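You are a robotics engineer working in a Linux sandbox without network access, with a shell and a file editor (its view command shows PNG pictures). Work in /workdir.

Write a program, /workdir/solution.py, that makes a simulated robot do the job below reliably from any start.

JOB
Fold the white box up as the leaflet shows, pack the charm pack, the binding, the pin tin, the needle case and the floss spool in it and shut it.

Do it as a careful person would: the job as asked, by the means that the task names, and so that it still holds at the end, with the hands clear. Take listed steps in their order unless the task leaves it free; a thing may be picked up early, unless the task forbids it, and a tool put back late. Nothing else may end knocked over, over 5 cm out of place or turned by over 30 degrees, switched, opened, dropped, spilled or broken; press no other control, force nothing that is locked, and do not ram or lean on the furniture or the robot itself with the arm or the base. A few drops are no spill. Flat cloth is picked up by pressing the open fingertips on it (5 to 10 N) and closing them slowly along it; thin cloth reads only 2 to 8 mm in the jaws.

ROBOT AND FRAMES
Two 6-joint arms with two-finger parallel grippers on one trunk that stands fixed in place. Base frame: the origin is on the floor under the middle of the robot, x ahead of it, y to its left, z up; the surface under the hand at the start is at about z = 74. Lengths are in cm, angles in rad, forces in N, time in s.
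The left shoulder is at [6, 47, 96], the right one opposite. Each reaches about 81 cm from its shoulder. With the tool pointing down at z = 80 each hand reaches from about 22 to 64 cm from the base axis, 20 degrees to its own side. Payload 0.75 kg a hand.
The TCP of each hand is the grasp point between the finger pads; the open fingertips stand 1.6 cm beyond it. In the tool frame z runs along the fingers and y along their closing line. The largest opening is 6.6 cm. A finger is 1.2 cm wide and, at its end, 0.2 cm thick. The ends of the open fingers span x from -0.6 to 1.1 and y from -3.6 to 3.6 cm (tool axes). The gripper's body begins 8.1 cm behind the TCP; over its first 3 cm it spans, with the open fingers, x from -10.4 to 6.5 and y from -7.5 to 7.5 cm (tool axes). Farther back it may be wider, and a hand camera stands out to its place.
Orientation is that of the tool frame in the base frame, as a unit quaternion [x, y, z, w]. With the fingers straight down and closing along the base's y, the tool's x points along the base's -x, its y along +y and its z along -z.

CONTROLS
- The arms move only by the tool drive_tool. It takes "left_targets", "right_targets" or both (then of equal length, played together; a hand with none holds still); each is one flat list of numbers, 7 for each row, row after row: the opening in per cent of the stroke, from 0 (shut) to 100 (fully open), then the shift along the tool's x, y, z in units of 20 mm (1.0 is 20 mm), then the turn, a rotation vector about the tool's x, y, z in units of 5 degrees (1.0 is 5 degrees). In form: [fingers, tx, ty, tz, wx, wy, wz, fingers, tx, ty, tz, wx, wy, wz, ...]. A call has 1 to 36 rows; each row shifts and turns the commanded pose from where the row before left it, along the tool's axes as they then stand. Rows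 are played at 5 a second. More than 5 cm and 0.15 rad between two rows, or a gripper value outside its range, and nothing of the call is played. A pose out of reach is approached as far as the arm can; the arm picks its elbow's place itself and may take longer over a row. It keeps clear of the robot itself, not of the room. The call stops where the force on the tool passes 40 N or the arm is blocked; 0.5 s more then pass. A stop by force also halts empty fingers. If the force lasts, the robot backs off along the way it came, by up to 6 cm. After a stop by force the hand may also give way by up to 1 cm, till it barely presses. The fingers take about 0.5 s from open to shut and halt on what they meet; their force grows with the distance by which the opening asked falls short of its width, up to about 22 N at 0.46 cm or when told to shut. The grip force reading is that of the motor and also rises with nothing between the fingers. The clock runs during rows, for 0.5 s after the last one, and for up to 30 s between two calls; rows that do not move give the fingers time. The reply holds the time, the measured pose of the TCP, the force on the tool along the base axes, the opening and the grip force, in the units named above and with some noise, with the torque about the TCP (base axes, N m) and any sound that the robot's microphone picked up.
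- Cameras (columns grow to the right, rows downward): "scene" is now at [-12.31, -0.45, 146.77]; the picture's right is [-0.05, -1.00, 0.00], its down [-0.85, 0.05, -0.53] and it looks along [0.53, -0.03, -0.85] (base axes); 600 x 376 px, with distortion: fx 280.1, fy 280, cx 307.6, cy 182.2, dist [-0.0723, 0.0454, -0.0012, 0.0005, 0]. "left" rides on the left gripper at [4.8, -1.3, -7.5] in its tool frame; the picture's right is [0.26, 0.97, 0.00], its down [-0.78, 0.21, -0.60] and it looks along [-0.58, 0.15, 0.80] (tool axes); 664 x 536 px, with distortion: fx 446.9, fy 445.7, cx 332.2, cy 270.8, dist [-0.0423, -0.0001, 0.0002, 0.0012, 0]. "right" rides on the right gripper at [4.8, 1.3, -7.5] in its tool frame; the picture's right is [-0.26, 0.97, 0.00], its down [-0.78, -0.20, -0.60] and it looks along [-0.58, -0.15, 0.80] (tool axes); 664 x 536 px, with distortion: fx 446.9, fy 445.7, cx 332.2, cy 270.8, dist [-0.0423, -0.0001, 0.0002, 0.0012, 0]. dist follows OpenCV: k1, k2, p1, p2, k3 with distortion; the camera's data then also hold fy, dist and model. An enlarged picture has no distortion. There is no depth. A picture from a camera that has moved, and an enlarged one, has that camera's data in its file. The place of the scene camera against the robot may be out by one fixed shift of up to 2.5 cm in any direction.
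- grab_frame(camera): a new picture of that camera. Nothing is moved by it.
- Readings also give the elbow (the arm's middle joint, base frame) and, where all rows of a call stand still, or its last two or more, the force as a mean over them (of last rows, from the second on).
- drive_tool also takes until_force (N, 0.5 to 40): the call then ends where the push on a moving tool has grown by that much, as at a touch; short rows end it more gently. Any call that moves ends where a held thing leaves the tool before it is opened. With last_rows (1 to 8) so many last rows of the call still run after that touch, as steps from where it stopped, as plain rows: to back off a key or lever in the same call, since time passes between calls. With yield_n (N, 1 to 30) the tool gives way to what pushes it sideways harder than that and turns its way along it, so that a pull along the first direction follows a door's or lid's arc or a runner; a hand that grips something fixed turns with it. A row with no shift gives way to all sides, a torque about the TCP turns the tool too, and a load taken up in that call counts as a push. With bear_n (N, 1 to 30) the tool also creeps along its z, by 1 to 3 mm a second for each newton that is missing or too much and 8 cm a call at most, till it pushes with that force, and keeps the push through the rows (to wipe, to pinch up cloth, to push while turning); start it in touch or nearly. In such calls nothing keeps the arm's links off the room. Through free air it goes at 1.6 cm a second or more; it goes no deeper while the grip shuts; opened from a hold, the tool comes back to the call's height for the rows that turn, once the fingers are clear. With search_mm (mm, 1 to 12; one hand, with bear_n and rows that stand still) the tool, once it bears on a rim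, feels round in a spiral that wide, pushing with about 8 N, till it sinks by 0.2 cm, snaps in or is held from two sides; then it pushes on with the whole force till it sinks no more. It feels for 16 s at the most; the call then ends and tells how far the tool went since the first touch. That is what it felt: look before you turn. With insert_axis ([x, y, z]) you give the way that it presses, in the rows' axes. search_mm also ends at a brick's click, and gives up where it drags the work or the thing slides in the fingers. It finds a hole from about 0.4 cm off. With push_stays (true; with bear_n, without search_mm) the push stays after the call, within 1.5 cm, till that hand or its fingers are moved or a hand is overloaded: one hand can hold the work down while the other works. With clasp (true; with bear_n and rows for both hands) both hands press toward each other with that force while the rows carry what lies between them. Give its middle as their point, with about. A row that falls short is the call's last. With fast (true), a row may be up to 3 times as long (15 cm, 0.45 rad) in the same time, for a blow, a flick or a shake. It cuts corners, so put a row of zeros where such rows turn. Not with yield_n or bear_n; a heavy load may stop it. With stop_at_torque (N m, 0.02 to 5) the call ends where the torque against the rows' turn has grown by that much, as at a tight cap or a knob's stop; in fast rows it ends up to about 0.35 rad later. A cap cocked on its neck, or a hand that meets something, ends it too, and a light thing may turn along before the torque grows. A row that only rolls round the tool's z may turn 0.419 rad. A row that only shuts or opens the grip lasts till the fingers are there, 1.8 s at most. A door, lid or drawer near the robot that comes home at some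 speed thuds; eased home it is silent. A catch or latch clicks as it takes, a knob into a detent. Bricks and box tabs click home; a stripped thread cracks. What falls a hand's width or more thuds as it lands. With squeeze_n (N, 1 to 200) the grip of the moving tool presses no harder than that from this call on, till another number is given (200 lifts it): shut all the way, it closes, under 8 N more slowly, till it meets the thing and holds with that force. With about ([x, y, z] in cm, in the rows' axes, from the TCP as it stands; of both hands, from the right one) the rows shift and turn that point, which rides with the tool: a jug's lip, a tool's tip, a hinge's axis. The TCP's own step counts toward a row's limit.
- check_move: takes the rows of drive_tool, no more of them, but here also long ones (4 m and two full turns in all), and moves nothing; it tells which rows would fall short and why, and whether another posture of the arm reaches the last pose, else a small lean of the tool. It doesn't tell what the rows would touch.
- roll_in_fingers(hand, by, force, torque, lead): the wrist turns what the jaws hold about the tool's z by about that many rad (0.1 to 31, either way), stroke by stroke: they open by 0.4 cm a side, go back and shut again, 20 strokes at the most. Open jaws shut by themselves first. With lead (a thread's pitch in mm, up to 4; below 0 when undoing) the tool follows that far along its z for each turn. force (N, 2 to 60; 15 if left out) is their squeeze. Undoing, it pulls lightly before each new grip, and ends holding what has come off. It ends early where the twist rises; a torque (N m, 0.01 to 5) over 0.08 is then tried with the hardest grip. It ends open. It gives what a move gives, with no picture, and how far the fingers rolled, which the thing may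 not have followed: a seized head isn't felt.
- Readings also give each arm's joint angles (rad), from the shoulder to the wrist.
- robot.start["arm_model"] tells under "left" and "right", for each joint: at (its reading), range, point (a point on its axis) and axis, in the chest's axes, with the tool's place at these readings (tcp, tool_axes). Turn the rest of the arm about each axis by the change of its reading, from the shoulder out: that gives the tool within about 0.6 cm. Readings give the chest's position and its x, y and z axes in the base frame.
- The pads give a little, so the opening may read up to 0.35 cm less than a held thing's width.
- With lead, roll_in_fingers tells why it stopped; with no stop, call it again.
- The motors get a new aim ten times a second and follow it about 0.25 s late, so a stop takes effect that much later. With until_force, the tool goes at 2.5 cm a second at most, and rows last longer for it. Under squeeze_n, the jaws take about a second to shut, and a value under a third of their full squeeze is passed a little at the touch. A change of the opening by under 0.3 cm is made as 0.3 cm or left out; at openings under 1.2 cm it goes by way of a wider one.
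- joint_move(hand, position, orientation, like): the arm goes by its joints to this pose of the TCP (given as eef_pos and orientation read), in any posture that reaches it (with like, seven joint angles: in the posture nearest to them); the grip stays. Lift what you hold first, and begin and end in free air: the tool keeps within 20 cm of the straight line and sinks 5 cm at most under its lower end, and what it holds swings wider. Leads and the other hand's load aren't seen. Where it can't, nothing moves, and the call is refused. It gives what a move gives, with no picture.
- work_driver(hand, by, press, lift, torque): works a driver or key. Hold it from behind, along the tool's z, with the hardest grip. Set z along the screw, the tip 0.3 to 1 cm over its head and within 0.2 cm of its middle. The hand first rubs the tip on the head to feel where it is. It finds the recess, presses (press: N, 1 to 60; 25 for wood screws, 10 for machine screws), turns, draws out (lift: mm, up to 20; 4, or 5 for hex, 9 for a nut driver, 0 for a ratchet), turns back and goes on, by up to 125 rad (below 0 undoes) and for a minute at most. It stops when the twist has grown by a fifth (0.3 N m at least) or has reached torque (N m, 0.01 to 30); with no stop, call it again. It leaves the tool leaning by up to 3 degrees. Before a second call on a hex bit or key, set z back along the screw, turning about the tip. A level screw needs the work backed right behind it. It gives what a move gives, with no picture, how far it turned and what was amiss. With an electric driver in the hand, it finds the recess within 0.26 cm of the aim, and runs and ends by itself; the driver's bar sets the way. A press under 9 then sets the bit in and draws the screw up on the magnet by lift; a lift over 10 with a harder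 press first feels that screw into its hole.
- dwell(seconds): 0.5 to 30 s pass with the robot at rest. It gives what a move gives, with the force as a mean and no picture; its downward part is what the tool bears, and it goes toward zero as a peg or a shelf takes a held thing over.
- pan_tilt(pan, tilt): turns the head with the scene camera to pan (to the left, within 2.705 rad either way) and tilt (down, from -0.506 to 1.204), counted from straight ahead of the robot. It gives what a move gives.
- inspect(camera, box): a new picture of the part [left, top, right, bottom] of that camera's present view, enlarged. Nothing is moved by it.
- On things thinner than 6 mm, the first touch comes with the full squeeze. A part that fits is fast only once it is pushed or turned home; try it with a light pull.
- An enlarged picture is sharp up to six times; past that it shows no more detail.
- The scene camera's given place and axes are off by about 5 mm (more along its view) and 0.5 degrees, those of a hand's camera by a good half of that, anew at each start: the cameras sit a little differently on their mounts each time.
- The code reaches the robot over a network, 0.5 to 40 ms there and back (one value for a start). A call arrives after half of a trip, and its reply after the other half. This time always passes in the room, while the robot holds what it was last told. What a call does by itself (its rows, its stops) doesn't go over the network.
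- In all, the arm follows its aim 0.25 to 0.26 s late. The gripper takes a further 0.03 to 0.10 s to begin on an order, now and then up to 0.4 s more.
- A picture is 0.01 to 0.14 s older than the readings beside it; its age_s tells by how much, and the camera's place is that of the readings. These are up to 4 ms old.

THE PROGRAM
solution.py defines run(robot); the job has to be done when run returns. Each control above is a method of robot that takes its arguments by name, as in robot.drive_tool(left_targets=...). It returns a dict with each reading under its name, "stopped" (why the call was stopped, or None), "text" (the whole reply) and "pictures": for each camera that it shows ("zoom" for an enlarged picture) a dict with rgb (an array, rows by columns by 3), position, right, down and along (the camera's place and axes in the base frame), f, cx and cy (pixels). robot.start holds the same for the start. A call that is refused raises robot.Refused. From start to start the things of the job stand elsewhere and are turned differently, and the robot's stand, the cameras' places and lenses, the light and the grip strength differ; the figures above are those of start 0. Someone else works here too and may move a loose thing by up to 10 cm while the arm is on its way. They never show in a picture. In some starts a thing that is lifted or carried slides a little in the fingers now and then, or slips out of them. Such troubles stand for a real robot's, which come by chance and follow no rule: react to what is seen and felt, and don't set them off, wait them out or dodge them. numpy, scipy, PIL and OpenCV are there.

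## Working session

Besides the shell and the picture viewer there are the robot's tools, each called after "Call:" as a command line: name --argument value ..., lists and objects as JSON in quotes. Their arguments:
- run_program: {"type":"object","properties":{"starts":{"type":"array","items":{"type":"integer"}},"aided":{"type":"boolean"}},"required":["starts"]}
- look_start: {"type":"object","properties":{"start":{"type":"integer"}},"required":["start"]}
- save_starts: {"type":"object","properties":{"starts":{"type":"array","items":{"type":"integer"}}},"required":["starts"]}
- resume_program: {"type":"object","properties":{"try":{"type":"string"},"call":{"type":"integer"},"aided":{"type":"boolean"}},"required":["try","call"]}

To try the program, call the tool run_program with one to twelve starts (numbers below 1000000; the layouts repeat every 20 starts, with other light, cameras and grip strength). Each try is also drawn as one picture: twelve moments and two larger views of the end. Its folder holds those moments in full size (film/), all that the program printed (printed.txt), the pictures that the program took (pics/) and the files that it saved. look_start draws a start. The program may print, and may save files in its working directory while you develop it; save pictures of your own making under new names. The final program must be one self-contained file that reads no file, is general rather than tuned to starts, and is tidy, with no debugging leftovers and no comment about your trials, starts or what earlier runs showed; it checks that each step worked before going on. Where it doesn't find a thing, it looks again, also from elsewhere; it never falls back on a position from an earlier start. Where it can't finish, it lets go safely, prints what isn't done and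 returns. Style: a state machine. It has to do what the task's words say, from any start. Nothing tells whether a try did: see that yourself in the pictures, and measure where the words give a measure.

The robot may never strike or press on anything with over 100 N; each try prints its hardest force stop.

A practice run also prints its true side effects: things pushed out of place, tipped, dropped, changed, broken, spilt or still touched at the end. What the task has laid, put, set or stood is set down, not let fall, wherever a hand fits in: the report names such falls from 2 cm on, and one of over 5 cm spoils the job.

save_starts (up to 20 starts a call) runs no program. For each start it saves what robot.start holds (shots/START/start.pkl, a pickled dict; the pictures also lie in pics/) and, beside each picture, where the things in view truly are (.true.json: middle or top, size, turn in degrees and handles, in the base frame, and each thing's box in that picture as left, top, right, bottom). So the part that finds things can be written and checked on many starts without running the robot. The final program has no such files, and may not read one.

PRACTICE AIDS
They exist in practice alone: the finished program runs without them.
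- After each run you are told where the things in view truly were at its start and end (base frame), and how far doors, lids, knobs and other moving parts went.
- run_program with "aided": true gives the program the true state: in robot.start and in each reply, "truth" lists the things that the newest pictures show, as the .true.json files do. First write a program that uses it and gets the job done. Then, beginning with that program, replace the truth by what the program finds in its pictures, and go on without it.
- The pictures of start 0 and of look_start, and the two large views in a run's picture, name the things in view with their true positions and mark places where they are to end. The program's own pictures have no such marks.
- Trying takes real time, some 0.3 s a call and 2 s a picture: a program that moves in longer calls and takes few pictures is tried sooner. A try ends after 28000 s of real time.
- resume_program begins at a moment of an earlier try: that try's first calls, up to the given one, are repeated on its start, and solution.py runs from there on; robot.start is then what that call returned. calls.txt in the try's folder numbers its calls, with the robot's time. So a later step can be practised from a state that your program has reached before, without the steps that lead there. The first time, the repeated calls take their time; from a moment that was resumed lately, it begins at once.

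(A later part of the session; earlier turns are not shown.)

```bash
cd /workdir; cat src/g_pack.py src/h_job.py
```

```text
# ---------------------------------------------------------------- the things to pack

# Logarithms of red over green and of blue over green.
COLOURS = {'grey': (-0.04, 0.02), 'beige': (0.09, -0.17), 'wood': (0.2, -0.45), 'orange': (0.29, -1.1),
           'pink': (0.6, 0.16), 'red': (1.0, 0), 'blue': (-0.18, 0.28), 'green': (-0.33, -0.28)}

# A way that a thing may lie: the colour at the rim of its top, whether its sides have that colour too, its width
# between the fingers, its length (none if it is round) and its height.
Shape = namedtuple('Shape', 'colour sides width length height')
# 'level' is the height at which the sight line to the patch of its colour meets its axis, 'patch' the area of
# that patch, and 'spot' its place in the box.
Thing = namedtuple('Thing', 'colour level patch spot shapes')
SEARCHED = (22, -32), (62, 24)  # corners of the part of the table where the things are sought
THINGS = {
    'charm pack': Thing('orange', 1.8, 14, (-3.6, 2.8), [Shape('orange', False, 5.25, 5.25, 1.8)]),
    'binding': Thing('pink', 1.4, 28, (3.7, 2.6), [Shape('pink', True, 5.0, None, 2.2)]),
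    'pin tin': Thing('blue', 1.1, 13, (-4.4, -3.5), [Shape('blue', True, 4.9, None, 1.9)]),
    'needle case': Thing('green', 0.8, 21, (5.3, -3.6), [Shape('green', True, 2.8, 5.6, 1.7)]),
    'floss spool': Thing('red', -0.3, 1.8, (0.8, -4.3), [Shape('white', False, 3.2, None, 2.4),
                                                         Shape('red', False, 2.7, 2.0, 1.6)]),
}


def colour_map(view, colour):
    """A picture that is higher by 1 where that colour shows than around it."""
    level = np.log(cv2.GaussianBlur(view.rgb.astype(np.float32), (0, 0), 1) + 4)
    if colour == 'white':
        return level[..., 2] / 0.3
    tint = level[..., ::2] - level[..., 1:2]
    nearest = np.argmin([((tint - np.float32(own)) ** 2).sum(2) for own in COLOURS.values()], 0)
    return ((nearest == list(COLOURS).index(colour)) & (level.max(2) > 3.4)).astype(np.float32)


def sample(picture, view, points):
    pixels = view.project(points)
    return map_coordinates(picture, [pixels[..., 1], pixels[..., 0]], order=1)


def spot_thing(thing, view, box, taken):
    """The place where a patch of the thing's colour shows best, away from the places that are taken, and its share
    of the area that it should have. In the box, where walls and other things hide some of it, that counts double."""
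    cell, shape = 0.25, thing.shapes[0]
    points = np.stack(np.meshgrid(*(np.arange(a, b, cell) for a, b in zip(*SEARCHED)), TABLE + 0.5 + thing.level), -1)[:, :, 0]
    plan = sample(colour_map(view, thing.colour), view, points)
    radius = np.hypot(*np.mgrid[-24:25, -24:25]) * cell - max(shape.width, shape.length or 0) / 2
    area = cv2.filter2D(plan, -1, np.interp(radius, [-2, 0.7, 1.3, 2.2, 2.8], [1.1, 0.9, -1, -1, 0])) * cell ** 2
    area *= 1 + (np.abs(box.inside(points)[..., :2]).max(2) < 9)
    for place in taken:
        area *= np.linalg.norm(points[..., :2] - place, axis=2) > 3.3
    best = np.unravel_index(area.argmax(), area.shape)
    return points[best][:2], area[best] / thing.patch


def shape_rim(shape):
    """Points round the shape, and the directions outward there."""
    if shape.length is None:
        out = np.array([(cosd(a), sind(a), 0) for a in range(0, 360, 9)])
        return out * shape.width / 2, out
    out = np.repeat([U, V, -U, -V], 10, 0)
    along = np.cross(UP, out) * np.tile(np.linspace(-0.85, 0.85, 10), 4)[:, None]
    return (out + along) * [shape.width / 2, shape.length / 2, 0], out


def fit_shape(shape, view, near):
    """How well the shape shows near that place, the middle of its foot and the bearing of its width."""
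    picture, (rim, out) = colour_map(view, shape.colour), shape_rim(shape)
    best = 0, vec(*near, TABLE + 0.6), 0
    for reach, step, rise, swing, margins in ((3.5, 0.35, 0, 90, [0.35]), (0.4, 0.08, 0.8, 10, [0.06, 0.2])):
        _, foot, bearing = best
        grid, best = np.arange(-reach, reach + step / 2, step), (0, foot, bearing)
        feet = foot + np.stack(np.meshgrid(grid, grid, np.arange(-rise, rise + 0.1, 0.2)), -1).reshape(-1, 1, 3)
        for yaw in np.linspace(-swing, swing, 21) + bearing if shape.length else [0]:
            R = turn(UP, yaw)
            side_shows = shape.sides & (((view.eye - foot - rim @ R.T) * (out @ R.T)).sum(1) > 0)
            edge = feet + rim @ R.T + shape.height * ~side_shows[:, None] * UP
            score = np.mean([np.clip(sample(picture, view, edge - m * out @ R.T)
                                     - sample(picture, view, edge + m * out @ R.T), 0, 1) for m in margins], (0, 2))
            if score.max() > best[0]:
                best = score.max(), feet[score > score.max() - 0.02, 0].mean(0), yaw
    return best


def find_things(rig):
    """The places of the things; what the scene camera does not show is sought with the right hand's."""
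    def views():
        yield rig.zoom(np.array([(a[0], b[1], TABLE) for a in SEARCHED for b in SEARCHED]), 0)
        for x, y, yaw in ((36, 3, 0), (36, -12, 0), (42, 0, -90)):
            rig.right.visit(x, y, 23, upright(yaw, 10, 60))
            yield rig.right.look()[0]

    places = {}
    for view in views():
        for name, thing in THINGS.items():
            if name not in places:
                place, share = spot_thing(thing, view, rig.box, places.values())
                if share > 0.45:
                    places[name] = place
        if len(places) == len(THINGS):
            break
    return places


def leaning(hand, p, yaw, lean):
    """The pose at p with the hand turned to that bearing and leaning at least that much toward its camera."""
    for lean in steps(lean - 2, 44, 2):
        if hand.reaches(Aim(p + 1.5 * V + 7 * UP, upright(yaw, lean, yaw + 180))):
            break
    return Aim(p, upright(yaw, lean, yaw + 180)), lean


def pick_up(hand, thing, near, others):
    """Looks at the thing from close by and takes it. Gives its shape, the lean of the hand and the offset from
    the fingertips to its foot in the tool's axes, or nothing if that did not work."""
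    box = hand.rig.box
    lean = leaning(hand, vec(*thing.spot, 1), -90, 8)[1]
    above, _ = leaning(hand, box.inside(vec(*near, TABLE + 1.5)), -90, 18)
    hand.fly(Aim(above.p - 9 * above.R[:, 2] + 2 * above.R[:, 0], above.R, OPEN), squeeze_n=200)
    view = hand.look()[0]
    (score, foot, bearing), shape = max(((fit_shape(shape, view, near), shape) for shape in thing.shapes),
                                        key=lambda fit: fit[0][0])
    hand.rig.note(f'score {score:.2f} foot {foot.round(2)} bearing {bearing:.0f} lean {lean:.0f}')
    if score < 0.45:
        return None
    foot = box.inside(foot)
    foot[2] = np.clip(foot[2], 0, 0.8)
    width = min(shape.width + 2, OPEN)

    def awkward(yaw):
        tips = foot + np.outer([-0.5, 0.5], width * upright(yaw)[:, 1])
        room = min([np.linalg.norm(box.outside(tips)[:, :2] - other, axis=1).min() for other in others] + [4.2])
        return abs(yaw + 90) / 90 - 2 * room + 9 * (yaw + box.place[2] < -108)

    stride = 15 if shape.length is None else 90 if shape.length == shape.width else 180
    first = 0 if shape.length is None else (bearing - box.place[2] - 90) % stride
    yaw = min(np.arange(first - 180, 90, stride), key=awkward)
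    R = upright(yaw, lean, yaw + 180)
    p = foot + 0.65 * UP + 0.25 * upright(yaw)[:, 0]
    hand.settle(Aim(p + 3.2 * UP, R, width))
    if hand.go(*[Aim(p, R)] * 3, step=0.8) and hand.pose()[0][2] > p[2] + 0.3 and hand.force[2] < 7:
        hand.take_stock()
        hand.go(Aim(p, R))
    if hand.pose()[0][2] < p[2] + 0.6 and hand.go(Aim(p, R, shape.width), *[Aim(p, R, 0)] * 4):
        if abs(hand.width - shape.width) < 0.7:
            p, R = hand.pose()
            return shape, lean, (foot - p) @ R * [1, 0, 1]
    let_go(hand, width, back=8)
    return None


def put_in(hand, spot, shape, lean, offset):
    """Carries what the hand holds over the wall and sets it down at its spot."""
    start, R = hand.pose(), upright(-90, lean, 90)
    p = vec(*spot, 2 * HALF_CARD + 0.1) - R @ offset
    over = 6 * UP
    if (hand.go(Aim(start[0] + UP, start[1]), Aim(start[0] * [1, 1, 0] + p * UP + over, start[1]), step=1.2)
            and hand.settle(Aim(p + over, R)) and hand.settle(Aim(p + 2.6 * UP, R))):
        hand.go(Aim(p, R), *[Aim(p, R, None, [(-4 * UP, p)])] * 3, step=0.7)
    let_go(hand, min(hand.width + 0.9, OPEN), back=7)


# ---------------------------------------------------------------- the job

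HOME = vec(34.8, 11.8, -5)  # where both hands reach the tray and the lid
LOCKED = {'front': 90, 'top': 80, 'inner': 100,
          **dict.fromkeys(('left side', 'right side', 'left front ear', 'right front ear'), 90)}


class Job:
    """The state machine. Each state does one thing, checks it, and returns the state that comes next."""

    def __init__(self, robot):
        self.rig = Rig(robot)
        self.left, self.right = self.rig.left, self.rig.right
        self.tries = {}
        self.folded = set()

    @property
    def angle(self):
        return self.rig.box.angle

    def attempt(self, what, most):
        """Counts a try at something and gives up when there have been too many."""
        self.tries[what] = self.tries.get(what, 0) + 1
        if self.tries[what] > most:
            raise Trouble(f'could not {what}')
        return self.tries[what]

    def inspect_box(self, *cases):
        self.rig.park(self.left)
        self.rig.look(*cases)

    def bring(self, place, slack):
        """Moves the box to a place where the hands reach what comes next, unless it lies near enough."""
        for _ in range(4):
            if np.abs((self.rig.box.place - place) * [1, 1, 1 / 3]).max() < slack:
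                return
            walls = [side for side in ('right side', 'left side') if self.angle[side] > 75]
            if 'front' in self.folded and self.right.reaches(FRONT_GRIP._replace(p=FRONT_GRIP.p + V)):
                carry(self.right, FRONT_GRIP, place)
                self.rig.park(self.right)
            elif walls:
                carry(self.left, side_grip(self.rig.box, walls[0]), place)
            else:
                slide(self.left, place)
            self.inspect_box()
        raise Trouble('could not move the box')

    def stands(self, crease, wanted):
        """Whether that crease has been seen to stay at the wanted angle."""
        if self.angle[crease] >= wanted:
            self.folded.add(crease)
        return crease in self.folded

    def find_blank(self):
        pan = 0.1 + 0.1 * self.attempt('find the blank', 4)
        for hand in (self.right, self.left):
            self.rig.park(hand)
        return self.fold_sides if self.rig.find_blank(pan) and self.rig.calibrate() else self.find_blank

    def fold_sides(self):
        for side, place, slack in (('left side', (44.5, 21, -5), 3), ('right side', (39.5, 21.5, -3), 2.5)):
            if not self.stands(side, 86):
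                self.attempt(f'fold the {side}', 15)
                self.bring(place, slack)
                before = self.angle[side]
                Stroke(self.left, side).run(151 + 3 * self.attempt(f'set the {side}', 8) if before >= 55 else 151)
                ears = {side.replace('side', ear): (-55, 5) for ear in ('front ear', 'back ear') if before > 30}
                self.inspect_box({side: (max(before - 6, 0), before + 45 if before < 28 else 112), **ears})
                return self.fold_sides
        return self.fold_front_ears

    def fold_ear(self, ear, wanted):
        last = 148 + 6 * (self.attempt(f'fold the {ear}', 4) - 1)
        fold_ear(self.left, ear, last)
        self.rig.park(self.left)

    def fold_front_ears(self):
        for ear, u in (('left front ear', 6), ('right front ear', -6)):
            if not self.stands(ear, 76):
                self.bring((36, 20.5, -3), 1.0)
                press_on(self.right, vec(u, -13.6, 0), upright(90, 30, 90), 14, 0)
                self.fold_ear(ear, 76)
                lift_off(self.right)
                self.rig.park(self.right)
                self.rig.look({ear: (self.angle[ear] - 5, 105)})
                return self.fold_front_ears
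        return self.raise_front

    def raise_front(self):
        if self.angle['front'] > 30:
            return self.lock_front
        self.bring((36, 20.5, -3), 1.0)
        if self.angle['top'] + self.angle['inner'] < 9:
            self.attempt('lift the edge of the inner wall', 9)
            Stroke(self.left, 'inner').run(0)
            self.inspect_box({'inner': (0, 40)})
        else:
            self.attempt('raise the front wall', 4)
            press_on(self.left, vec(0, 6, 0), upright(90, 15, -90), 12, OPEN)
            raise_front_flap(self.right)
            self.rig.park(self.right)
            lift_off(self.left)
            self.inspect_box({'front': (0, 70), 'inner': (5, 50)})
        return self.raise_front

    def lock_front(self):
        self.attempt('lock the front wall', 5)
        self.bring((33.7, 11.5, -4), 1.0)
        clicks = self.rig.clicks
        press_on(self.left, vec(0, 6, 0), upright(90, 15, -90), 16, OPEN)
        if self.angle['top'] + self.angle['inner'] < 150:
            roll_inner_wall(self.right)
        else:
            take_hold(self.right, vec(-5.7, -9.3, 1), upright(0), 3.5)
        locked = rock_front(self.right, clicks)
        self.rig.park(self.right)
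        lift_off(self.left)
        if locked:
            self.angle.update(LOCKED)
            self.folded.add('front')
            self.inspect_box()
            return self.fold_back_ears
        self.inspect_box(*[{'front': front, 'top': top, 'inner': inner} for front, top, inner in (
            ((20, 70), (-2, 8), (5, 45)), ((45, 80), (25, 60), (20, 70)), ((85, 91), (62, 78), (100, 112)))])
        return self.raise_front

    def fold_back_ears(self):
        for ear in ('left back ear', 'right back ear'):
            if not self.stands(ear, 76):
                self.bring((35, 13, -15), 1.5)
                hold_front(self.right)
                self.fold_ear(ear, 76)
                let_go(self.right, 3.5)
                self.rig.park(self.right)
                self.rig.look({ear: (self.angle[ear] - 5, 105)})
                return self.fold_back_ears
        return self.raise_back

    @property
    def slope(self):
        return self.angle['back'] + self.angle['lid']

    def inspect_lid(self, flaps):
        """Frees the box and looks at it, wherever the lid may have come to stand."""
        if self.right.opening == 0:
            let_go(self.right, 3.5)
        self.rig.park(self.right)
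        self.inspect_box(*[{'back': back, 'lid': lid, **flaps} for back, lid in (
            ((-2, 25), (-2, 30)), ((28, 55), (0, 30)), ((38, 65), (33, 65)))])

    def raise_back(self):
        if self.slope > 35:
            return self.fold_wings
        self.attempt('raise the back wall', 4)
        self.bring(HOME, 1.2)
        hold_front(self.right)
        lift_lid(self.left, self.right, 130)
        self.inspect_lid({'tuck': (self.angle['tuck'] - 10, self.angle['tuck'] + 15)})
        return self.raise_back

    def fold_wings(self):
        for wing in ('left wing', 'right wing'):
            if not self.stands(wing, 78):
                last = 150 + 5 * (self.attempt(f'fold the {wing}', 4) - 1)
                self.bring(HOME, 2)
                hold_front(self.right)
                fold_wing(self.left, wing, last)
                self.inspect_lid({wing: (self.angle[wing] - 5, 105), 'tuck': (-25, 10)})
                return self.raise_back
        return self.fold_tuck

    def fold_tuck(self):
        if self.stands('tuck', 48):
            return self.set_lid
        last = 112 + 8 * (self.attempt('fold the tuck', 4) - 1)
        self.bring(HOME, 2)
        hold_front(self.right)
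        fold_tuck(self.left, last)
        self.inspect_lid({'tuck': (self.angle['tuck'] - 10, 0.6 * last - 6)})
        return self.set_lid if self.stands('tuck', 48) else self.raise_back

    def set_lid(self):
        if self.slope > 85:
            return self.pack
        self.attempt('crease the hinge of the lid', 4)
        self.bring(HOME, 2)
        hold_front(self.right)
        swing_lid(self.left, self.right)
        self.inspect_lid({'tuck': (self.angle['tuck'] - 10, self.angle['tuck'] + 15)})
        return self.set_lid

    def pack(self):
        self.rig.park(self.right)
        self.inspect_box()
        self.bring(HOME - U, 1.5)
        places = find_things(self.rig)
        self.rig.note(' '.join(f"{n[:5]}{self.rig.box.inside(vec(*p, 0))[:2].round(1)}" for n, p in places.items()))
        for name, thing in THINGS.items():
            if name not in places:
                self.attempt(f'find the {name}', 3)
                return self.pack
            if np.linalg.norm(self.rig.box.inside(vec(*places[name], TABLE))[:2] - thing.spot) > 1.8:
                self.attempt(f'pack the {name}', 6)
                hold = pick_up(self.right, thing, places.pop(name), places.values())
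                if hold:
                    put_in(self.right, thing.spot, *hold)
                return self.pack
        return self.shut

    def shut(self):
        self.attempt('shut the lid', 4)
        shut_lid(self.left, self.right, 98)
        self.rig.park(self.right)
        self.rig.park(self.left)
        self.rig.wait(20)
        self.rig.look({'back': (84, 92), 'lid': (75, 95)}, {'back': (50, 80), 'lid': (40, 70)})
        return None if self.angle['back'] + self.angle['lid'] > 174 else self.shut

    def give_up(self):
        for hand in (self.left, self.right):
            if hand.pose()[0][2] < 8:
                let_go(hand, min(hand.width + 2, OPEN))
            self.rig.park(hand)

    def run(self):
        state = self.find_blank
        try:
            while state:
                state = state()
            print('The box is folded, packed and shut.')
        except (Trouble, self.rig.robot.Refused) as trouble:
            print(f'Not done, from the step {state.__name__} on: {trouble}')
            self.give_up()


def run(robot):
    Job(robot).run()
```

```bash
cd /workdir; cat src/b_sight.py; cat dev.py show.py replay.py devvis.py ed.py build.py; python3 show.py 085 | cut -c1-600
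```

```text
# ---------------------------------------------------------------- seeing

class View:
    """A picture, its camera, and the steps from white card to something darker in it."""
    DIRECTIONS = 12

    def __init__(self, picture):
        self.rgb = picture['rgb']
        self.eye = np.array(picture['position'], float)
        self.axes = Rotation.from_matrix(np.array([picture[k] for k in ('right', 'down', 'along')]).T).as_matrix()
        self.focal = vec(picture['f'], picture.get('fy', picture['f']))
        self.centre = vec(picture['cx'], picture['cy'])
        self.distortion = picture.get('dist', np.zeros(5))
        self.size = np.array(self.rgb.shape[1::-1])
        red, _, blue = cv2.split(cv2.GaussianBlur(self.rgb.astype(np.float32), (0, 0), 0.8))
        level = np.percentile(blue, 95)
        dark = cv2.morphologyEx((red < 0.38 * np.percentile(red, 95)).astype(np.uint8), cv2.MORPH_OPEN, np.ones((9, 9)))
        self.hidden = cv2.dilate(dark, np.ones((7, 7))) > 0
        white = np.maximum(cv2.dilate(blue, np.ones((5, 5))), 0.6 * level)
        self.fall = [-cv2.Sobel(blue, cv2.CV_32F, *order) / 8 / white * ~self.hidden for order in ((1, 0), (0, 1))]
        self.maps = {}

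    def project(self, points, camera=None):
        eye, axes = camera or (self.eye, self.axes)
        local = (points - eye) @ axes
        depth = np.maximum(local[..., 2], 0.5 * np.hypot(local[..., 0], local[..., 1]))
        x, y = local[..., 0] / depth, local[..., 1] / depth
        k1, k2, p1, p2, k3 = self.distortion
        r2 = x * x + y * y
        k = 1 + r2 * (k1 + r2 * (k2 + r2 * k3))
        return self.centre + self.focal * np.stack(
            [x * k + 2 * p1 * x * y + p2 * (r2 + 2 * x * x), y * k + p1 * (r2 + 2 * y * y) + 2 * p2 * x * y], -1)

    def edge_normals(self, points, across):
        """Directions in the picture that cross the edges at these points outward."""
        pixels = self.project(points)
        along = unit(self.project(points + 0.05 * unit(np.cross(across, points - self.eye))) - pixels)
        normals = along[:, ::-1] * [1, -1]
        return normals * np.sign(((self.project(points + 0.05 * across) - pixels) * normals).sum(1))[:, None]

    def shows(self, pixels):
        index = np.clip(np.rint(pixels), 0, self.size - 1).astype(int)
        return ((pixels > 3) & (pixels < self.size - 4)).all(-1) & ~self.hidden[index[..., 1], index[..., 0]]

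    @staticmethod
    def strength(along, aside):
        return np.clip((along - 0.02) / 0.035, 0, 1) * (np.abs(aside) < 0.6 * along)

    def support(self, pixels, normals, slack):
        """How well an edge with these normals shows within 'slack' of these pixels, from 0 to 1."""
        if slack not in self.maps:
            gx, gy = self.fall
            size = 2 * slack + 1
            self.maps[slack] = np.array([
                cv2.blur(cv2.dilate(self.strength(gx * cosd(a) + gy * sind(a), gx * sind(a) - gy * cosd(a))
                                    .astype(np.float32), np.ones((size, size))), (size, size))
                for a in np.arange(self.DIRECTIONS) * 360 / self.DIRECTIONS])
        index = np.clip(np.rint(pixels), 0, self.size - 1).astype(int)
        way = np.rint(np.arctan2(normals[..., 1], normals[..., 0]) / (2 * np.pi) * self.DIRECTIONS).astype(int)
        return np.where(self.shows(pixels), self.maps[slack][way % self.DIRECTIONS, index[..., 1], index[..., 0]], 0.2)

    def nearest(self, pixels, normals, radius):
        """The edges nearest to these pixels along their normals, and where one was found."""
        offsets = np.arange(-radius - 1, radius + 1.1, 0.5)
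        line = pixels[:, None] + offsets[:, None] * normals[:, None]
        gx, gy = (map_coordinates(g, [line[..., 1], line[..., 0]], order=1) for g in self.fall)
        along = gx * normals[:, :1] + gy * normals[:, 1:]
        score = self.strength(along, gx * normals[:, 1:] - gy * normals[:, :1])[:, 2:-2]
        before, here, after = along[:, :-4], along[:, 2:-2], along[:, 4:]
        peak = (here >= along[:, 1:-3]) & (here >= along[:, 3:-1])
        best = (score * peak * (1 - 0.6 * np.abs(offsets[2:-2]) / radius)).argmax(1)
        at = np.arange(len(best)), best
        bend = np.minimum(before[at] - 2 * here[at] + after[at], -1e-6)
        offset = offsets[2:-2][best] + np.clip(0.5 * (before[at] - after[at]) / bend, -0.5, 0.5)
        return pixels + offset[:, None] * normals, (score * peak)[at] * self.shows(pixels) > 0.3


def edges_of(box, view):
    """Index, shift, place and picture normal of the rim points that should show in this view."""
    index, shift, across = box.rim_seen(view.eye)
    points = box.rim()[index] + shift
    return index, shift, points, view.edge_normals(points, across)


def agreement(box, view, radius=2):
    """The share of the expected edges that the picture shows, and their number."""
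    _, _, points, normals = edges_of(box, view)
    pixels = view.project(points)
    found = view.nearest(pixels, normals, radius)[1].sum()
    return found / max(view.shows(pixels).sum(), 30), found


def search_place(box, view, reach, swing, step):
    """The box at the place within 'reach' and 'swing' where its edges suit the picture best."""
    _, _, points, normals = edges_of(box, view)
    keep = np.linalg.norm(view.project(points) - view.size / 2, axis=1) < view.size[0]
    points, normals = (a[keep][::1 + keep.sum() // 250] for a in (points, normals))
    if not len(points):
        return box
    middle = points.mean(0)
    slack = int(np.ceil(0.7 * step * view.focal[0] / np.median(np.linalg.norm(points - view.eye, axis=1))))
    turn_step = np.degrees(step / np.sqrt(((points - middle) ** 2).sum(1).mean()))
    grid = steps(-reach - step, reach, step)
    shifts = np.array([(x, y, 0) for x in grid for y in grid])
    best = -1, box
    for yaw in steps(-swing - turn_step, swing, turn_step):
        R = turn(UP, yaw)
        pixels = view.project((middle + (points - middle) @ R.T) + shifts[:, None])
        score = view.support(pixels, normals @ R[:2, :2], slack).mean(1)
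        if score.max() > best[0]:
            origin = middle + R @ (box.origin - middle) + shifts[score.argmax()]
            best = score.max(), Box((*origin[:2], box.place[2] + yaw), box.angle)
    return best[1]


def likeliest(boxes, view):
    """The one of these boxes that suits the picture best."""
    def score(box):
        index, shift, across = box.rim_seen(view.eye)
        points = box.rim()[index] + shift
        support = view.support(view.project(points), view.edge_normals(points, across), 1)
        return (support - 0.35) @ np.linalg.norm(across, axis=1)

    return max(boxes, key=score)


def fit_edges(view, model, spread, radii):
    """Gauss-Newton fit to the picture's edges. model(x) gives a function from x to pixels, and their normals."""
    x = np.zeros(len(spread))
    for radius in radii:
        place, normals = model(x)
        pixels = place(x)
        found, good = view.nearest(pixels, normals, radius)
        slope = np.array([((place(x + 0.01 * d) - pixels) * normals).sum(1) / 0.01 for d in np.diag(spread)]).T
        miss, now, change = ((pixels - found) * normals).sum(1), x / spread, np.zeros(len(x))
        for _ in range(4):
            weight = good / (1 + ((miss + slope @ change) / (0.4 * radius)) ** 2) ** 2 / (0.5 * radius) ** 2
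            change = -np.linalg.solve(slope.T @ (slope * weight[:, None]) + np.eye(len(x)),
                                      slope.T @ (weight * miss) + now)
        x = x + change * spread
    return x


def fit_box(box, view, doubt):
    """Refines place and crease angles; 'doubt' holds the spread of the angles that may have changed."""
    def varied(x):
        return Box(box.place + x[:3], {**box.angle, **{c: box.angle[c] + d for c, d in zip(doubt, x[3:])}})

    def model(x):
        index, shift, _, normals = edges_of(varied(x), view)
        return lambda y: view.project(varied(y).rim()[index] + shift), normals

    return varied(fit_edges(view, model, vec(1, 1, 3, *doubt.values()), (6, 4, 3, 2)))


def track(box, view, windows):
    """Fits a box that lies about right; the creases in 'windows' may be anywhere between their limits."""
    doubt = {'left side': 2, 'right side': 2, **dict.fromkeys(windows, 8)}
    for _ in range(2):
        for crease, (low, high) in windows.items():
            box = likeliest([box.bent({crease: angle}) for angle in steps(low - 2.5, high, 2.5)], view)
        starts = [Box(box.place + box.axes @ shift, box.angle) for shift in 0.7 * np.array([U, -U, V, -V, 0 * U])]
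        if 'lid' in windows:
            starts += [box.bent({'back': box.angle['back'] + d, 'lid': box.angle['lid'] - d}) for d in (-10, 10)]
        box = likeliest([fit_box(start, view, doubt) for start in starts], view)
    return box


def displaced(camera, x):
    return camera[0] + x[:3], spin(x[3:]) @ camera[1]


def fit_camera(box, view, spread, radii):
    """Moves the view's camera to where the box's edges suit its picture."""
    start = view.eye, view.axes

    def model(x):
        view.eye, view.axes = displaced(start, x)
        _, _, points, normals = edges_of(box, view)
        return lambda y: view.project(points, displaced(start, y)), normals

    view.eye, view.axes = displaced(start, fit_edges(view, model, np.repeat(spread, 3), radii))


def align_camera(box, view):
    """Like fit_camera, for a camera that may be centimetres and degrees from where it is thought to be."""
    seen = search_place(box, view, 5.0, 8, 0.6)
    view.eye, view.axes = box.outside(seen.inside(view.eye)), box.axes @ seen.axes.T @ view.axes
    fit_camera(box, view, (1.5, 0.06), (24, 16, 10, 6, 4, 3))
"""Dev wrapper: logs calls and truth to log.txt, pickles the job at each state for resume."""
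import sys, pickle, time, traceback, numpy as np
import job as J
np.set_printoptions(precision=2, suppress=True, linewidth=200)
NAMES={'left side':'left side','right side':'right side','front wall':'front','wall top':'top','inner wall':'inner','back wall':'back','lid':'lid','lid flap':'tuck','left lid wing':'left wing','right lid wing':'right wing',**{e:e for e in ('left front ear','right front ear','left back ear','right back ear')}}
SH={'left side':'Ls','right side':'Rs','front':'Fw','top':'Wt','inner':'Iw','back':'Bw','lid':'Lid','tuck':'Tk','left wing':'LW','right wing':'RW','left front ear':'LF','right front ear':'RF','left back ear':'LB','right back ear':'RB'}
class D: n=0; T={}; ang={}; old={}; oldp=np.zeros(3); f=None; pics=0; looks=[]
def log(*a):
    if D.f is None: D.f=open('log.txt','w')
    print(*a,file=D.f,flush=True)
def true_place():
    if 'white box' not in D.T: return np.zeros(3)
    t=D.T['white box']; yaw=t['yaw']; ys=[]
    for a,b,k in (('left side','right side',0),('front wall','back wall',90)):
        if 'white box '+a in D.fresh and 'white box '+b in D.fresh:
            d=np.array(D.T['white box '+b]['pivot'])-D.T['white box '+a]['pivot']
            ys.append((np.degrees(np.arctan2(d[1],d[0]))-k+180)%360-180)
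    if ys and abs(np.mean(ys)-yaw)<1.5: yaw=np.mean(ys)
    return np.r_[t['centre'][:2],yaw]
def take(r):
    if r.get('truth'): D.fresh={t['name'] for t in r['truth']}
    for t in r.get('truth') or []:
        D.T[t['name']]=t
        if t['name'][10:] in NAMES: D.ang[NAMES[t['name'][10:]]]=t['now']
    if r.get('truth'): back_angle()
def back_angle():
    if 'white box lid' in D.fresh and 'white box' in D.T and not D.T['white box'].get('tilt',0)>2:
        p=true_place(); d=J.Box(p).inside(np.array(D.T['white box lid']['pivot']))
        if 'white box back wall' not in D.fresh: D.ang['back']=np.degrees(np.arctan2(d[2]-0.15,d[1]-9.66))
def changes():
    out=''; p=true_place()
    if np.abs((p-D.oldp)/[1,1,4]).max()>0.15: out+=f'box{p.round(1)} '; D.oldp=p
    if D.T.get('white box',{}).get('tilt'): out+=f"tilt{D.T['white box']['tilt']} "
    for k,v in D.ang.items():
        if abs(v-D.old.get(k,0))>0.9: out+=f'{SH[k]}={v:.0f} '; D.old[k]=v
    return out
call0=J.Rig.call
def call(self,control,**kw):
    r=call0(self,control,**kw); D.n+=1; take(r); D.pics+=control=='inspect'
    f=sys._getframe(1); hand=None
    while f.f_code.co_name in ('go','fly','settle','visit','wait','park','zoom','<listcomp>','drive'):
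        if isinstance(f.f_locals.get('self'),J.Hand): hand=f.f_locals['self']
        f=f.f_back
    s=f'[{D.n}] {f.f_code.co_name}:{f.f_lineno}'
    for h in (self.left,self.right):
        if h.name+'_targets' in kw:
            p,R=h.pose(); g=self.box.inside(h.goal[0])
            s+=f" {h.name[0]} p={p.round(1)} e={(p-g).round(1)} F={h.force.round().astype(int)} w={h.width} g={float(h.read('finger_force')):.0f}"
    if control!='drive_tool': s+=' '+control
    if r.get('stopped'): s+=' STOP '+r['stopped'][8:90]
    s+=''.join(' '+l for l in r['text'].split('\n') if l.startswith('heard'))
    log(s,'|',changes())
    return r
J.Rig.call=call
J.Rig.note=lambda self,t:log('   #',t)
look0=J.Rig.look
def look(self,*a,**kw):
    t=time.process_time(); before=self.box; r=look0(self,*a,**kw); b=self.box; e=b.place-true_place()
    log(f'   LOOK {time.process_time()-t:.1f}s place={b.place.round(1)} err={e.round(2)}',' '.join(f'{SH[k]}={b.angle[k]:.0f}({b.angle[k]-D.ang.get(k,0):+.0f})' for k in sorted(b.angle) if abs(b.angle[k])>0.5 or abs(D.ang.get(k,0))>2))
    D.looks.append(dict(n=D.n,zooms=D.pics,before=(before.place,before.angle),args=a,place=true_place(),ang=dict(D.ang),err=self.scene_error,seen=(b.place,b.angle)))
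    pickle.dump(D.looks,open('looks.pkl','wb'))
    return r
J.Rig.look=look
solve0=J.Arm.solve
def solve(self,p,R,q):
    q,e=solve0(self,p,R,q)
    if (e>0.15 or abs(q[5])>3.05) and sys._getframe(1).f_code.co_name=='rows' and D.miss!=D.n: D.miss=D.n; log('   IK miss',p.round(1),round(e,2),q.round(2))
    return q,e
J.Arm.solve=solve; D.miss=-1; D.fresh=set()
def key(r): return np.r_[r['t']/300,r['left_joint angles'],r['right_joint angles']]
def find_state(r):
    import glob
    best=min(((np.abs(row[1:]-key(r)).max(),-int(f.split('/')[3][:3]),f.split('/')[3],int(row[0])) for f in glob.glob('/workdir/runs/*/states.txt') for row in np.loadtxt(f,ndmin=2)))
    print('resumed',best); return best[2:]
def save(job,state):
    rig=job.rig; robot,last=rig.robot,rig.last; rig.robot=None; rig.last={k:v for k,v in last.items() if k!='pictures'}
    rig.scene.maps={}; keep=rig.scene.rgb,rig.scene.fall,rig.scene.hidden; rig.scene.rgb=rig.scene.fall=rig.scene.hidden=None
    print(D.n,*key(last),file=open('states.txt','a'))
    pickle.dump((job,state,D.T,D.ang),open(f'state_{D.n:04d}.pkl','wb')); rig.robot,rig.last=robot,last
    rig.scene.rgb,rig.scene.fall,rig.scene.hidden=keep
def run(robot,resume=None,until=None,first=None,script=None):
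    take(robot.start)
    if resume is None and robot.start['t']>1: resume=find_state(robot.start)
    if resume:
        job,name,D.T,D.ang=pickle.load(open(f'/workdir/runs/{resume[0]}/state_{resume[1]:04d}.pkl','rb')); D.n=resume[1]; D.fresh=set(); take(robot.start)
        job.rig.robot=robot; fresh=J.Job.__new__(J.Job); name=first or name
    else: job=J.Job(robot); name='find_blank'
    try:
        if script: return script(job)
        while name and name!=until:
            log(f'== {name} @{D.n}'); s=getattr(job,name)(); name=s and s.__name__
            save(job,name)
        log('== END',name,D.n)
    except Exception as e:
        log(traceback.format_exc()); print('FAILED',repr(e))
    print(name,D.n,true_place().round(1),' '.join(f'{SH[k]}={v:.0f}' for k,v in D.ang.items() if abs(v)>1))
"""python3 show.py RUN [from to] : digest or a range of calls"""
import sys,re,glob
for d in sorted(glob.glob(f'/workdir/runs/{sys.argv[1]}*')):
    L=open(d+'/log.txt').read().split('\n'); print('#####',d[14:])
    if len(sys.argv)>2:
        n=0
        for l in L:
            m=re.match(r'\[(\d+)\]',l); n=int(m.group(1)) if m else n
            if int(sys.argv[2])<=n<=int(sys.argv[3]) and not re.search(r'(inspect_box|look):\d+',l): print(re.sub(r'\s+',' ',re.sub(r':\d+','',l)).replace('[ ','[').replace(' ]',']')[:170])
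        continue
    out=""; e0=(0,0,0); state=None; ang={}; peak={}; n=0
    for l in L:
        m=re.match(r'== (\w+) @(\d+)',l)
        if m:
            if m.group(1)!=state: state=m.group(1); out+=f'\n{state}:'
            out+=f' @{m.group(2)}'; peak={}
        elif l.startswith('['):
            n=int(re.match(r'\[(\d+)',l).group(1))
            for k,v in re.findall(r'(\w+)=(-?\d+) ',l.split('|')[-1]+' '): peak[k]=max(peak.get(k,-99),int(v))
            if 'STOP' in l: x=re.search(r'at (\d+) N',l); out+=f" !{n}{'F' if 'force' in l else 'H' if 'held' in l else '?'}"
            if 'heard' in l: out+=' '+re.search(r'heard: ([^|]*)',l).group(1).strip()
            if 'carry' in l or 'slide' in l: out+=' mv'
        elif 'LOOK' in l:
            e=[float(x) for x in re.search(r'err=\[(.*?)\]',l).group(1).split()]
            A={k:(int(v),int(x)) for k,v,x in re.findall(r'(\w+)=(-?\d+)\(([-+]\d+)\)',l)}
            for k,(v,x) in A.items():
                if abs(v-x-ang.get(k,(0,0))[0]+ang.get(k,(0,0))[1])>2 or abs(x-ang.get(k,(0,0))[1])>3: out+=f" {k}{v-x}({x:+d})"+(f"^{peak[k]}" if peak.get(k,0)>v-x+8 else '')
            ang=A
            if max(abs(e[0]-e0[0]),abs(e[1]-e0[1]),abs(e[2]-e0[2])/4)>0.25: out+=f" E{e[0]:.1f},{e[1]:.1f},{e[2]:.1f}"; e0=e
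        elif 'IK miss' in l: out+=f' IK{n+1}'
        elif l.startswith('   #'): out+=' ['+l[5:]+']'
        elif l.startswith(('job.','== END')) or 'Error' in l: out+='\n'+l
    print(out.strip())
"""Offline replay of looks."""
from devvis import *
import pickle, glob, os, sys
np.set_printoptions(precision=2,suppress=True,linewidth=200)
def looks(run):
    for d in sorted(glob.glob(f'/workdir/runs/{run}*')):
        if not os.path.exists(d+'/looks.pkl'): continue
        Z=sorted(glob.glob(d+'/pics/*_zoom.png'),key=lambda f:int(os.path.basename(f).split('_')[0])); C=[int(l.split()[0]) for l in open(d+'/calls.txt') if 'inspect' in l]
        for L in pickle.load(open(d+'/looks.pkl','rb')):
            k=L['zooms'] if 'zooms' in L else sum(c<=L['n'] for c in C)
            k+=not os.path.exists(d+'/pics/000_scene.png')
            if k>len(Z): continue
            f=Z[k-1]
            if os.path.exists(f): L['f']=f; yield L
def view(L):
    v=J.View(load(L['f'])); v.eye,v.axes=J.displaced((v.eye,v.axes),L['err']); return v
import json, numpy as np, cv2
from PIL import Image
from vis import load
import job as J
def draw(box,view,scale=1):
    im=cv2.resize(view.rgb,None,fx=scale,fy=scale,interpolation=cv2.INTER_CUBIC) if scale!=1 else view.rgb.copy()
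    idx,sh,P,N=J.edges_of(box,view); px=view.project(P); f,ok=view.nearest(px,N,2); s=view.shows(px)
    for p,o,v in zip(px,ok,s):
        if np.abs(p).max()<3000: cv2.circle(im,tuple(int(round((x+0.5)*scale-0.5)) for x in p),1,(0,255,0) if o else (255,0,0) if v else (0,0,255),-1)
    return im
def grid(ims,out,cols=2,scale=1):
    h=max(i.shape[0] for i in ims); w=max(i.shape[1] for i in ims); W=np.zeros((h*((len(ims)+cols-1)//cols),w*cols,3),np.uint8)
    for k,i in enumerate(ims): W[k//cols*h:k//cols*h+i.shape[0],k%cols*w:k%cols*w+i.shape[1]]=i
    if scale!=1: W=cv2.resize(W,None,fx=scale,fy=scale,interpolation=cv2.INTER_AREA)
    Image.fromarray(W).save(out)
class F:
    def __init__(s,n): s.n='/workdir/'+n; s.t=open(s.n).read()
    def sub(s,a,b,count=1):
        assert s.t.count(a)==count,(s.t.count(a),a); s.t=s.t.replace(a,b); return s
    def cut(s,a,b,new):
        i=s.t.index(a); j=s.t.index(b,i) if b else len(s.t); s.t=s.t[:i]+new+s.t[j:]; return s
    def save(s): open(s.n,'w').write(s.t)
import glob
text=''.join(open(f).read() for f in sorted(glob.glob('/workdir/src/[a-z]_*.py')))
open('/workdir/job.py','w').write(text)
open('/workdir/final.py','w').write(''.join(l for l in text.splitlines(True) if 'rig.note(' not in l))
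##### 085_start10
find_blank: @0 E-1.3,0.1,1.1
fold_sides: @34 !40F E-0.0,0.1,0.4 @45 Ls15(-1)^42 @56 mv Ls31(-1)^67 @76 Ls67(+0)^129 @89 !99H [goal 2.07 inside 4.14 tip [ 0.3  -0.    0.07]] LB-39(+0)^-6 LF-38(+0)^-6 Ls94(-1)^158 @107 mv Ls89(-1) Rs6(-1) @129 Rs20(-2)^49 @141 Rs33(-4)^72 @152 mv Rs66(+3)^126 @172 [goal 1.90 inside 3.80 tip [-0.29  0.47  0.18]] Rs83(+1)^139 @193 !202H [goal 2.17 inside 4.73 tip [0.1  0.14 0.17]] RB-26(+0)^-1 RF-27(+0)^-1 Rs91(+1)^152 @210
fold_front_ears: @210 mv LF87(+1)^148 Ls87(-1) @238 RF83(+1)^147 Rs86(+1) @255
raise_front: @255 mv Rs90(+1) Iw12(-3)^38 @274 mv Iw19(-1)^52 @294 mv Fw48(+1)^86 Iw23(+0)^46 RF86(-2) Rs88(+1) @317
lock_front: @317 mv click, click Fw90(+0) Iw100(+0)^110 LF90(+0) Ls90(+0) RF90(+0) Wt79(+1)^97
fold_back_ears: @354 mv LB85(+1)^146 @382 RB87(+0)^147 @400
raise_back: @400 mv Bw42(+1)^91 Lid17(-1)^38 @429
fold_wings: @429 LW86(-4)^148 Tk-6(-1)
raise_back: @446
fold_wings: @446 Lid13(-1) RW83(+3)^145 Tk-8(-6)
raise_back: @465
fold_wings: @465
fold_tuck: @465 Bw35(+2) Lid16(-2) Tk60(+0)^108
set_lid: @482 Bw51(+4)^90 LW88(-6) Lid44(-5)^74 RW86(+0) Tk67(+4)^123 @502
pack: @502 [charm[ 20.7 -18.2] bindi[ 16.2 -25.9] pin t[ 10.9 -18.3] needl[  2.1 -20.3] floss[  6.5 -27. ]] [score 0.71 foot [51.59 -9.21 75.  ] bearing -90 lean 24] @521 E0.2,0.5,0.9 [charm[-3.9  2.3] bindi[ 16.6 -26.1] pin t[ 11.2 -18.5] needl[  2.4 -20.5] floss[  6.9 -27.2]] [score 0.96 foot [ 45.94 -16.25  74.8 ] bearing 0 lean 30] @541 [charm[-3.7  2.2] bindi[3.3 2.4] pin t[ 10.8 -18.9] needl[  2.  -20.7] floss[  6.4 -27.5]] [score 1.00 foot [41.65 -7.84 74.9 ] bearing 0 lean 8] @558 E0.2,0.9,0.5 [charm[-3.8  2. ] bindi[3.3 2. ] pin t[-4.6 -4. ] needl[  2.7 -20.8] floss[  7.2 -27.5]] [sco
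shut: @597 [over] [caged] [backed] [short 0.44 tips [-0.1 -5.2  9.2] [-0.1 -8.4  7.3]] [short 0.08 tips [-0.1 -5.2  9.2] [-0.1 -8.   7.2]] [lowered [-0.1 -5.6  7.8] [-0.1 -8.1  5.6]] [[ 0.2 -5.8  6.9] [ 0.2 -8.4  5.5]] [[ 0.1 -5.5  6.6] [ 0.1 -8.7  5.9]] [[-0.1 -5.2  6.3] [ -0.1 -11.    5.8]] [[-0.2 -5.2  5.1] [ -0.2 -11.2   4.5]] [pressed [-0.4 -5.6  4.3]] Bw89(+1) LB92(-6) Lid92(-2) RB92(-5) Rs90(+5) Tk88(-17)^104
== END None 624
##### 085_start3
find_blank: @0 E-0.7,1.0,0.2
fold_sides: @34 mv E0.4,0.4,0.9 mv mv mv
job.Trouble: could not move the box
##### 085_start7
find_blank: @0 E-1.6,-1.7,-0.0
fold_sides: @34 mv E0.4,0.4,0.7 mv Ls14(-1)^40 @60 Ls30(-1)^66 @73 Ls71(-1)^135 @87 !94F !95F !96F [goal 2.09 inside 4.17 tip [ 0.16 -0.    0.04]] LB-20(+0)^-2 LF-21(+0)^-3 Ls89(-1)^150 @103 mv Rs10(-1) @121 Rs18(-2)^50 @132 !138F Rs29(-4) @143 mv Rs40(-5)^84 @163 Rs61(+4)^123 @176 !187H [goal 1.97 inside 3.93 tip [-0.05 -0.02  0.19]] RB-28(+0)^-9 RF-28(+0)^-9 Rs92(+1)^153 @195
fold_front_ears: @195 mv LF86(+1)^148 @219 RF87(+1)^148 @238
raise_front: @238 Iw12(+0)^35 @250 mv Fw50(+1)^91 Iw15(+5)^32 Wt5(-5)^15 @272
lock_front: @272 mv Fw90(-1) Iw103(+7) LF89(-2) Wt76(+2)^98
raise_front: @312
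lock_front: @312 mv RF90(-2) click, click Iw100(+0) Wt80(+0)
fold_back_ears: @337 mv LB86(+2)^147 @362 RB87(+0)^148 @380
raise_back: @380 mv Bw42(+1)^92 Lid18(+0)^40 @407
fold_wings: @407 LW85(-2)^148 Lid14(+1) Tk-11(+0)
raise_back: @423
fold_wings: @423 RW85(+1)^143 Tk-15(-3)
raise_back: @439
fold_wings: @439
fold_tuck: @439 Bw31(-1)^40 Lid17(+1) Tk57(+0)^107
set_lid: @454 Bw51(+3)^91 LW88(-5) Lid46(-4)^76 Tk63(+3) @472
pack: @472 mv Bw48(+6) [charm[ 20.8 -18. ] bindi[ 16.7 -25.9] pin t[ 10.9 -18.6] needl[  2.3 -21.1] floss[  7.1 -27.5]] [score 0.75 foot [52.73 -8.19 74.8 ] bearing -83 lean 24] @495
job.Trouble: the box is not to be seen
##### 085_start9
find_blank: @0 E-0.9,-0.9,0.3
fold_sides: @34 mv E0.1,0.1,0.6 mv mv mv
job.Trouble: could not move the box
```

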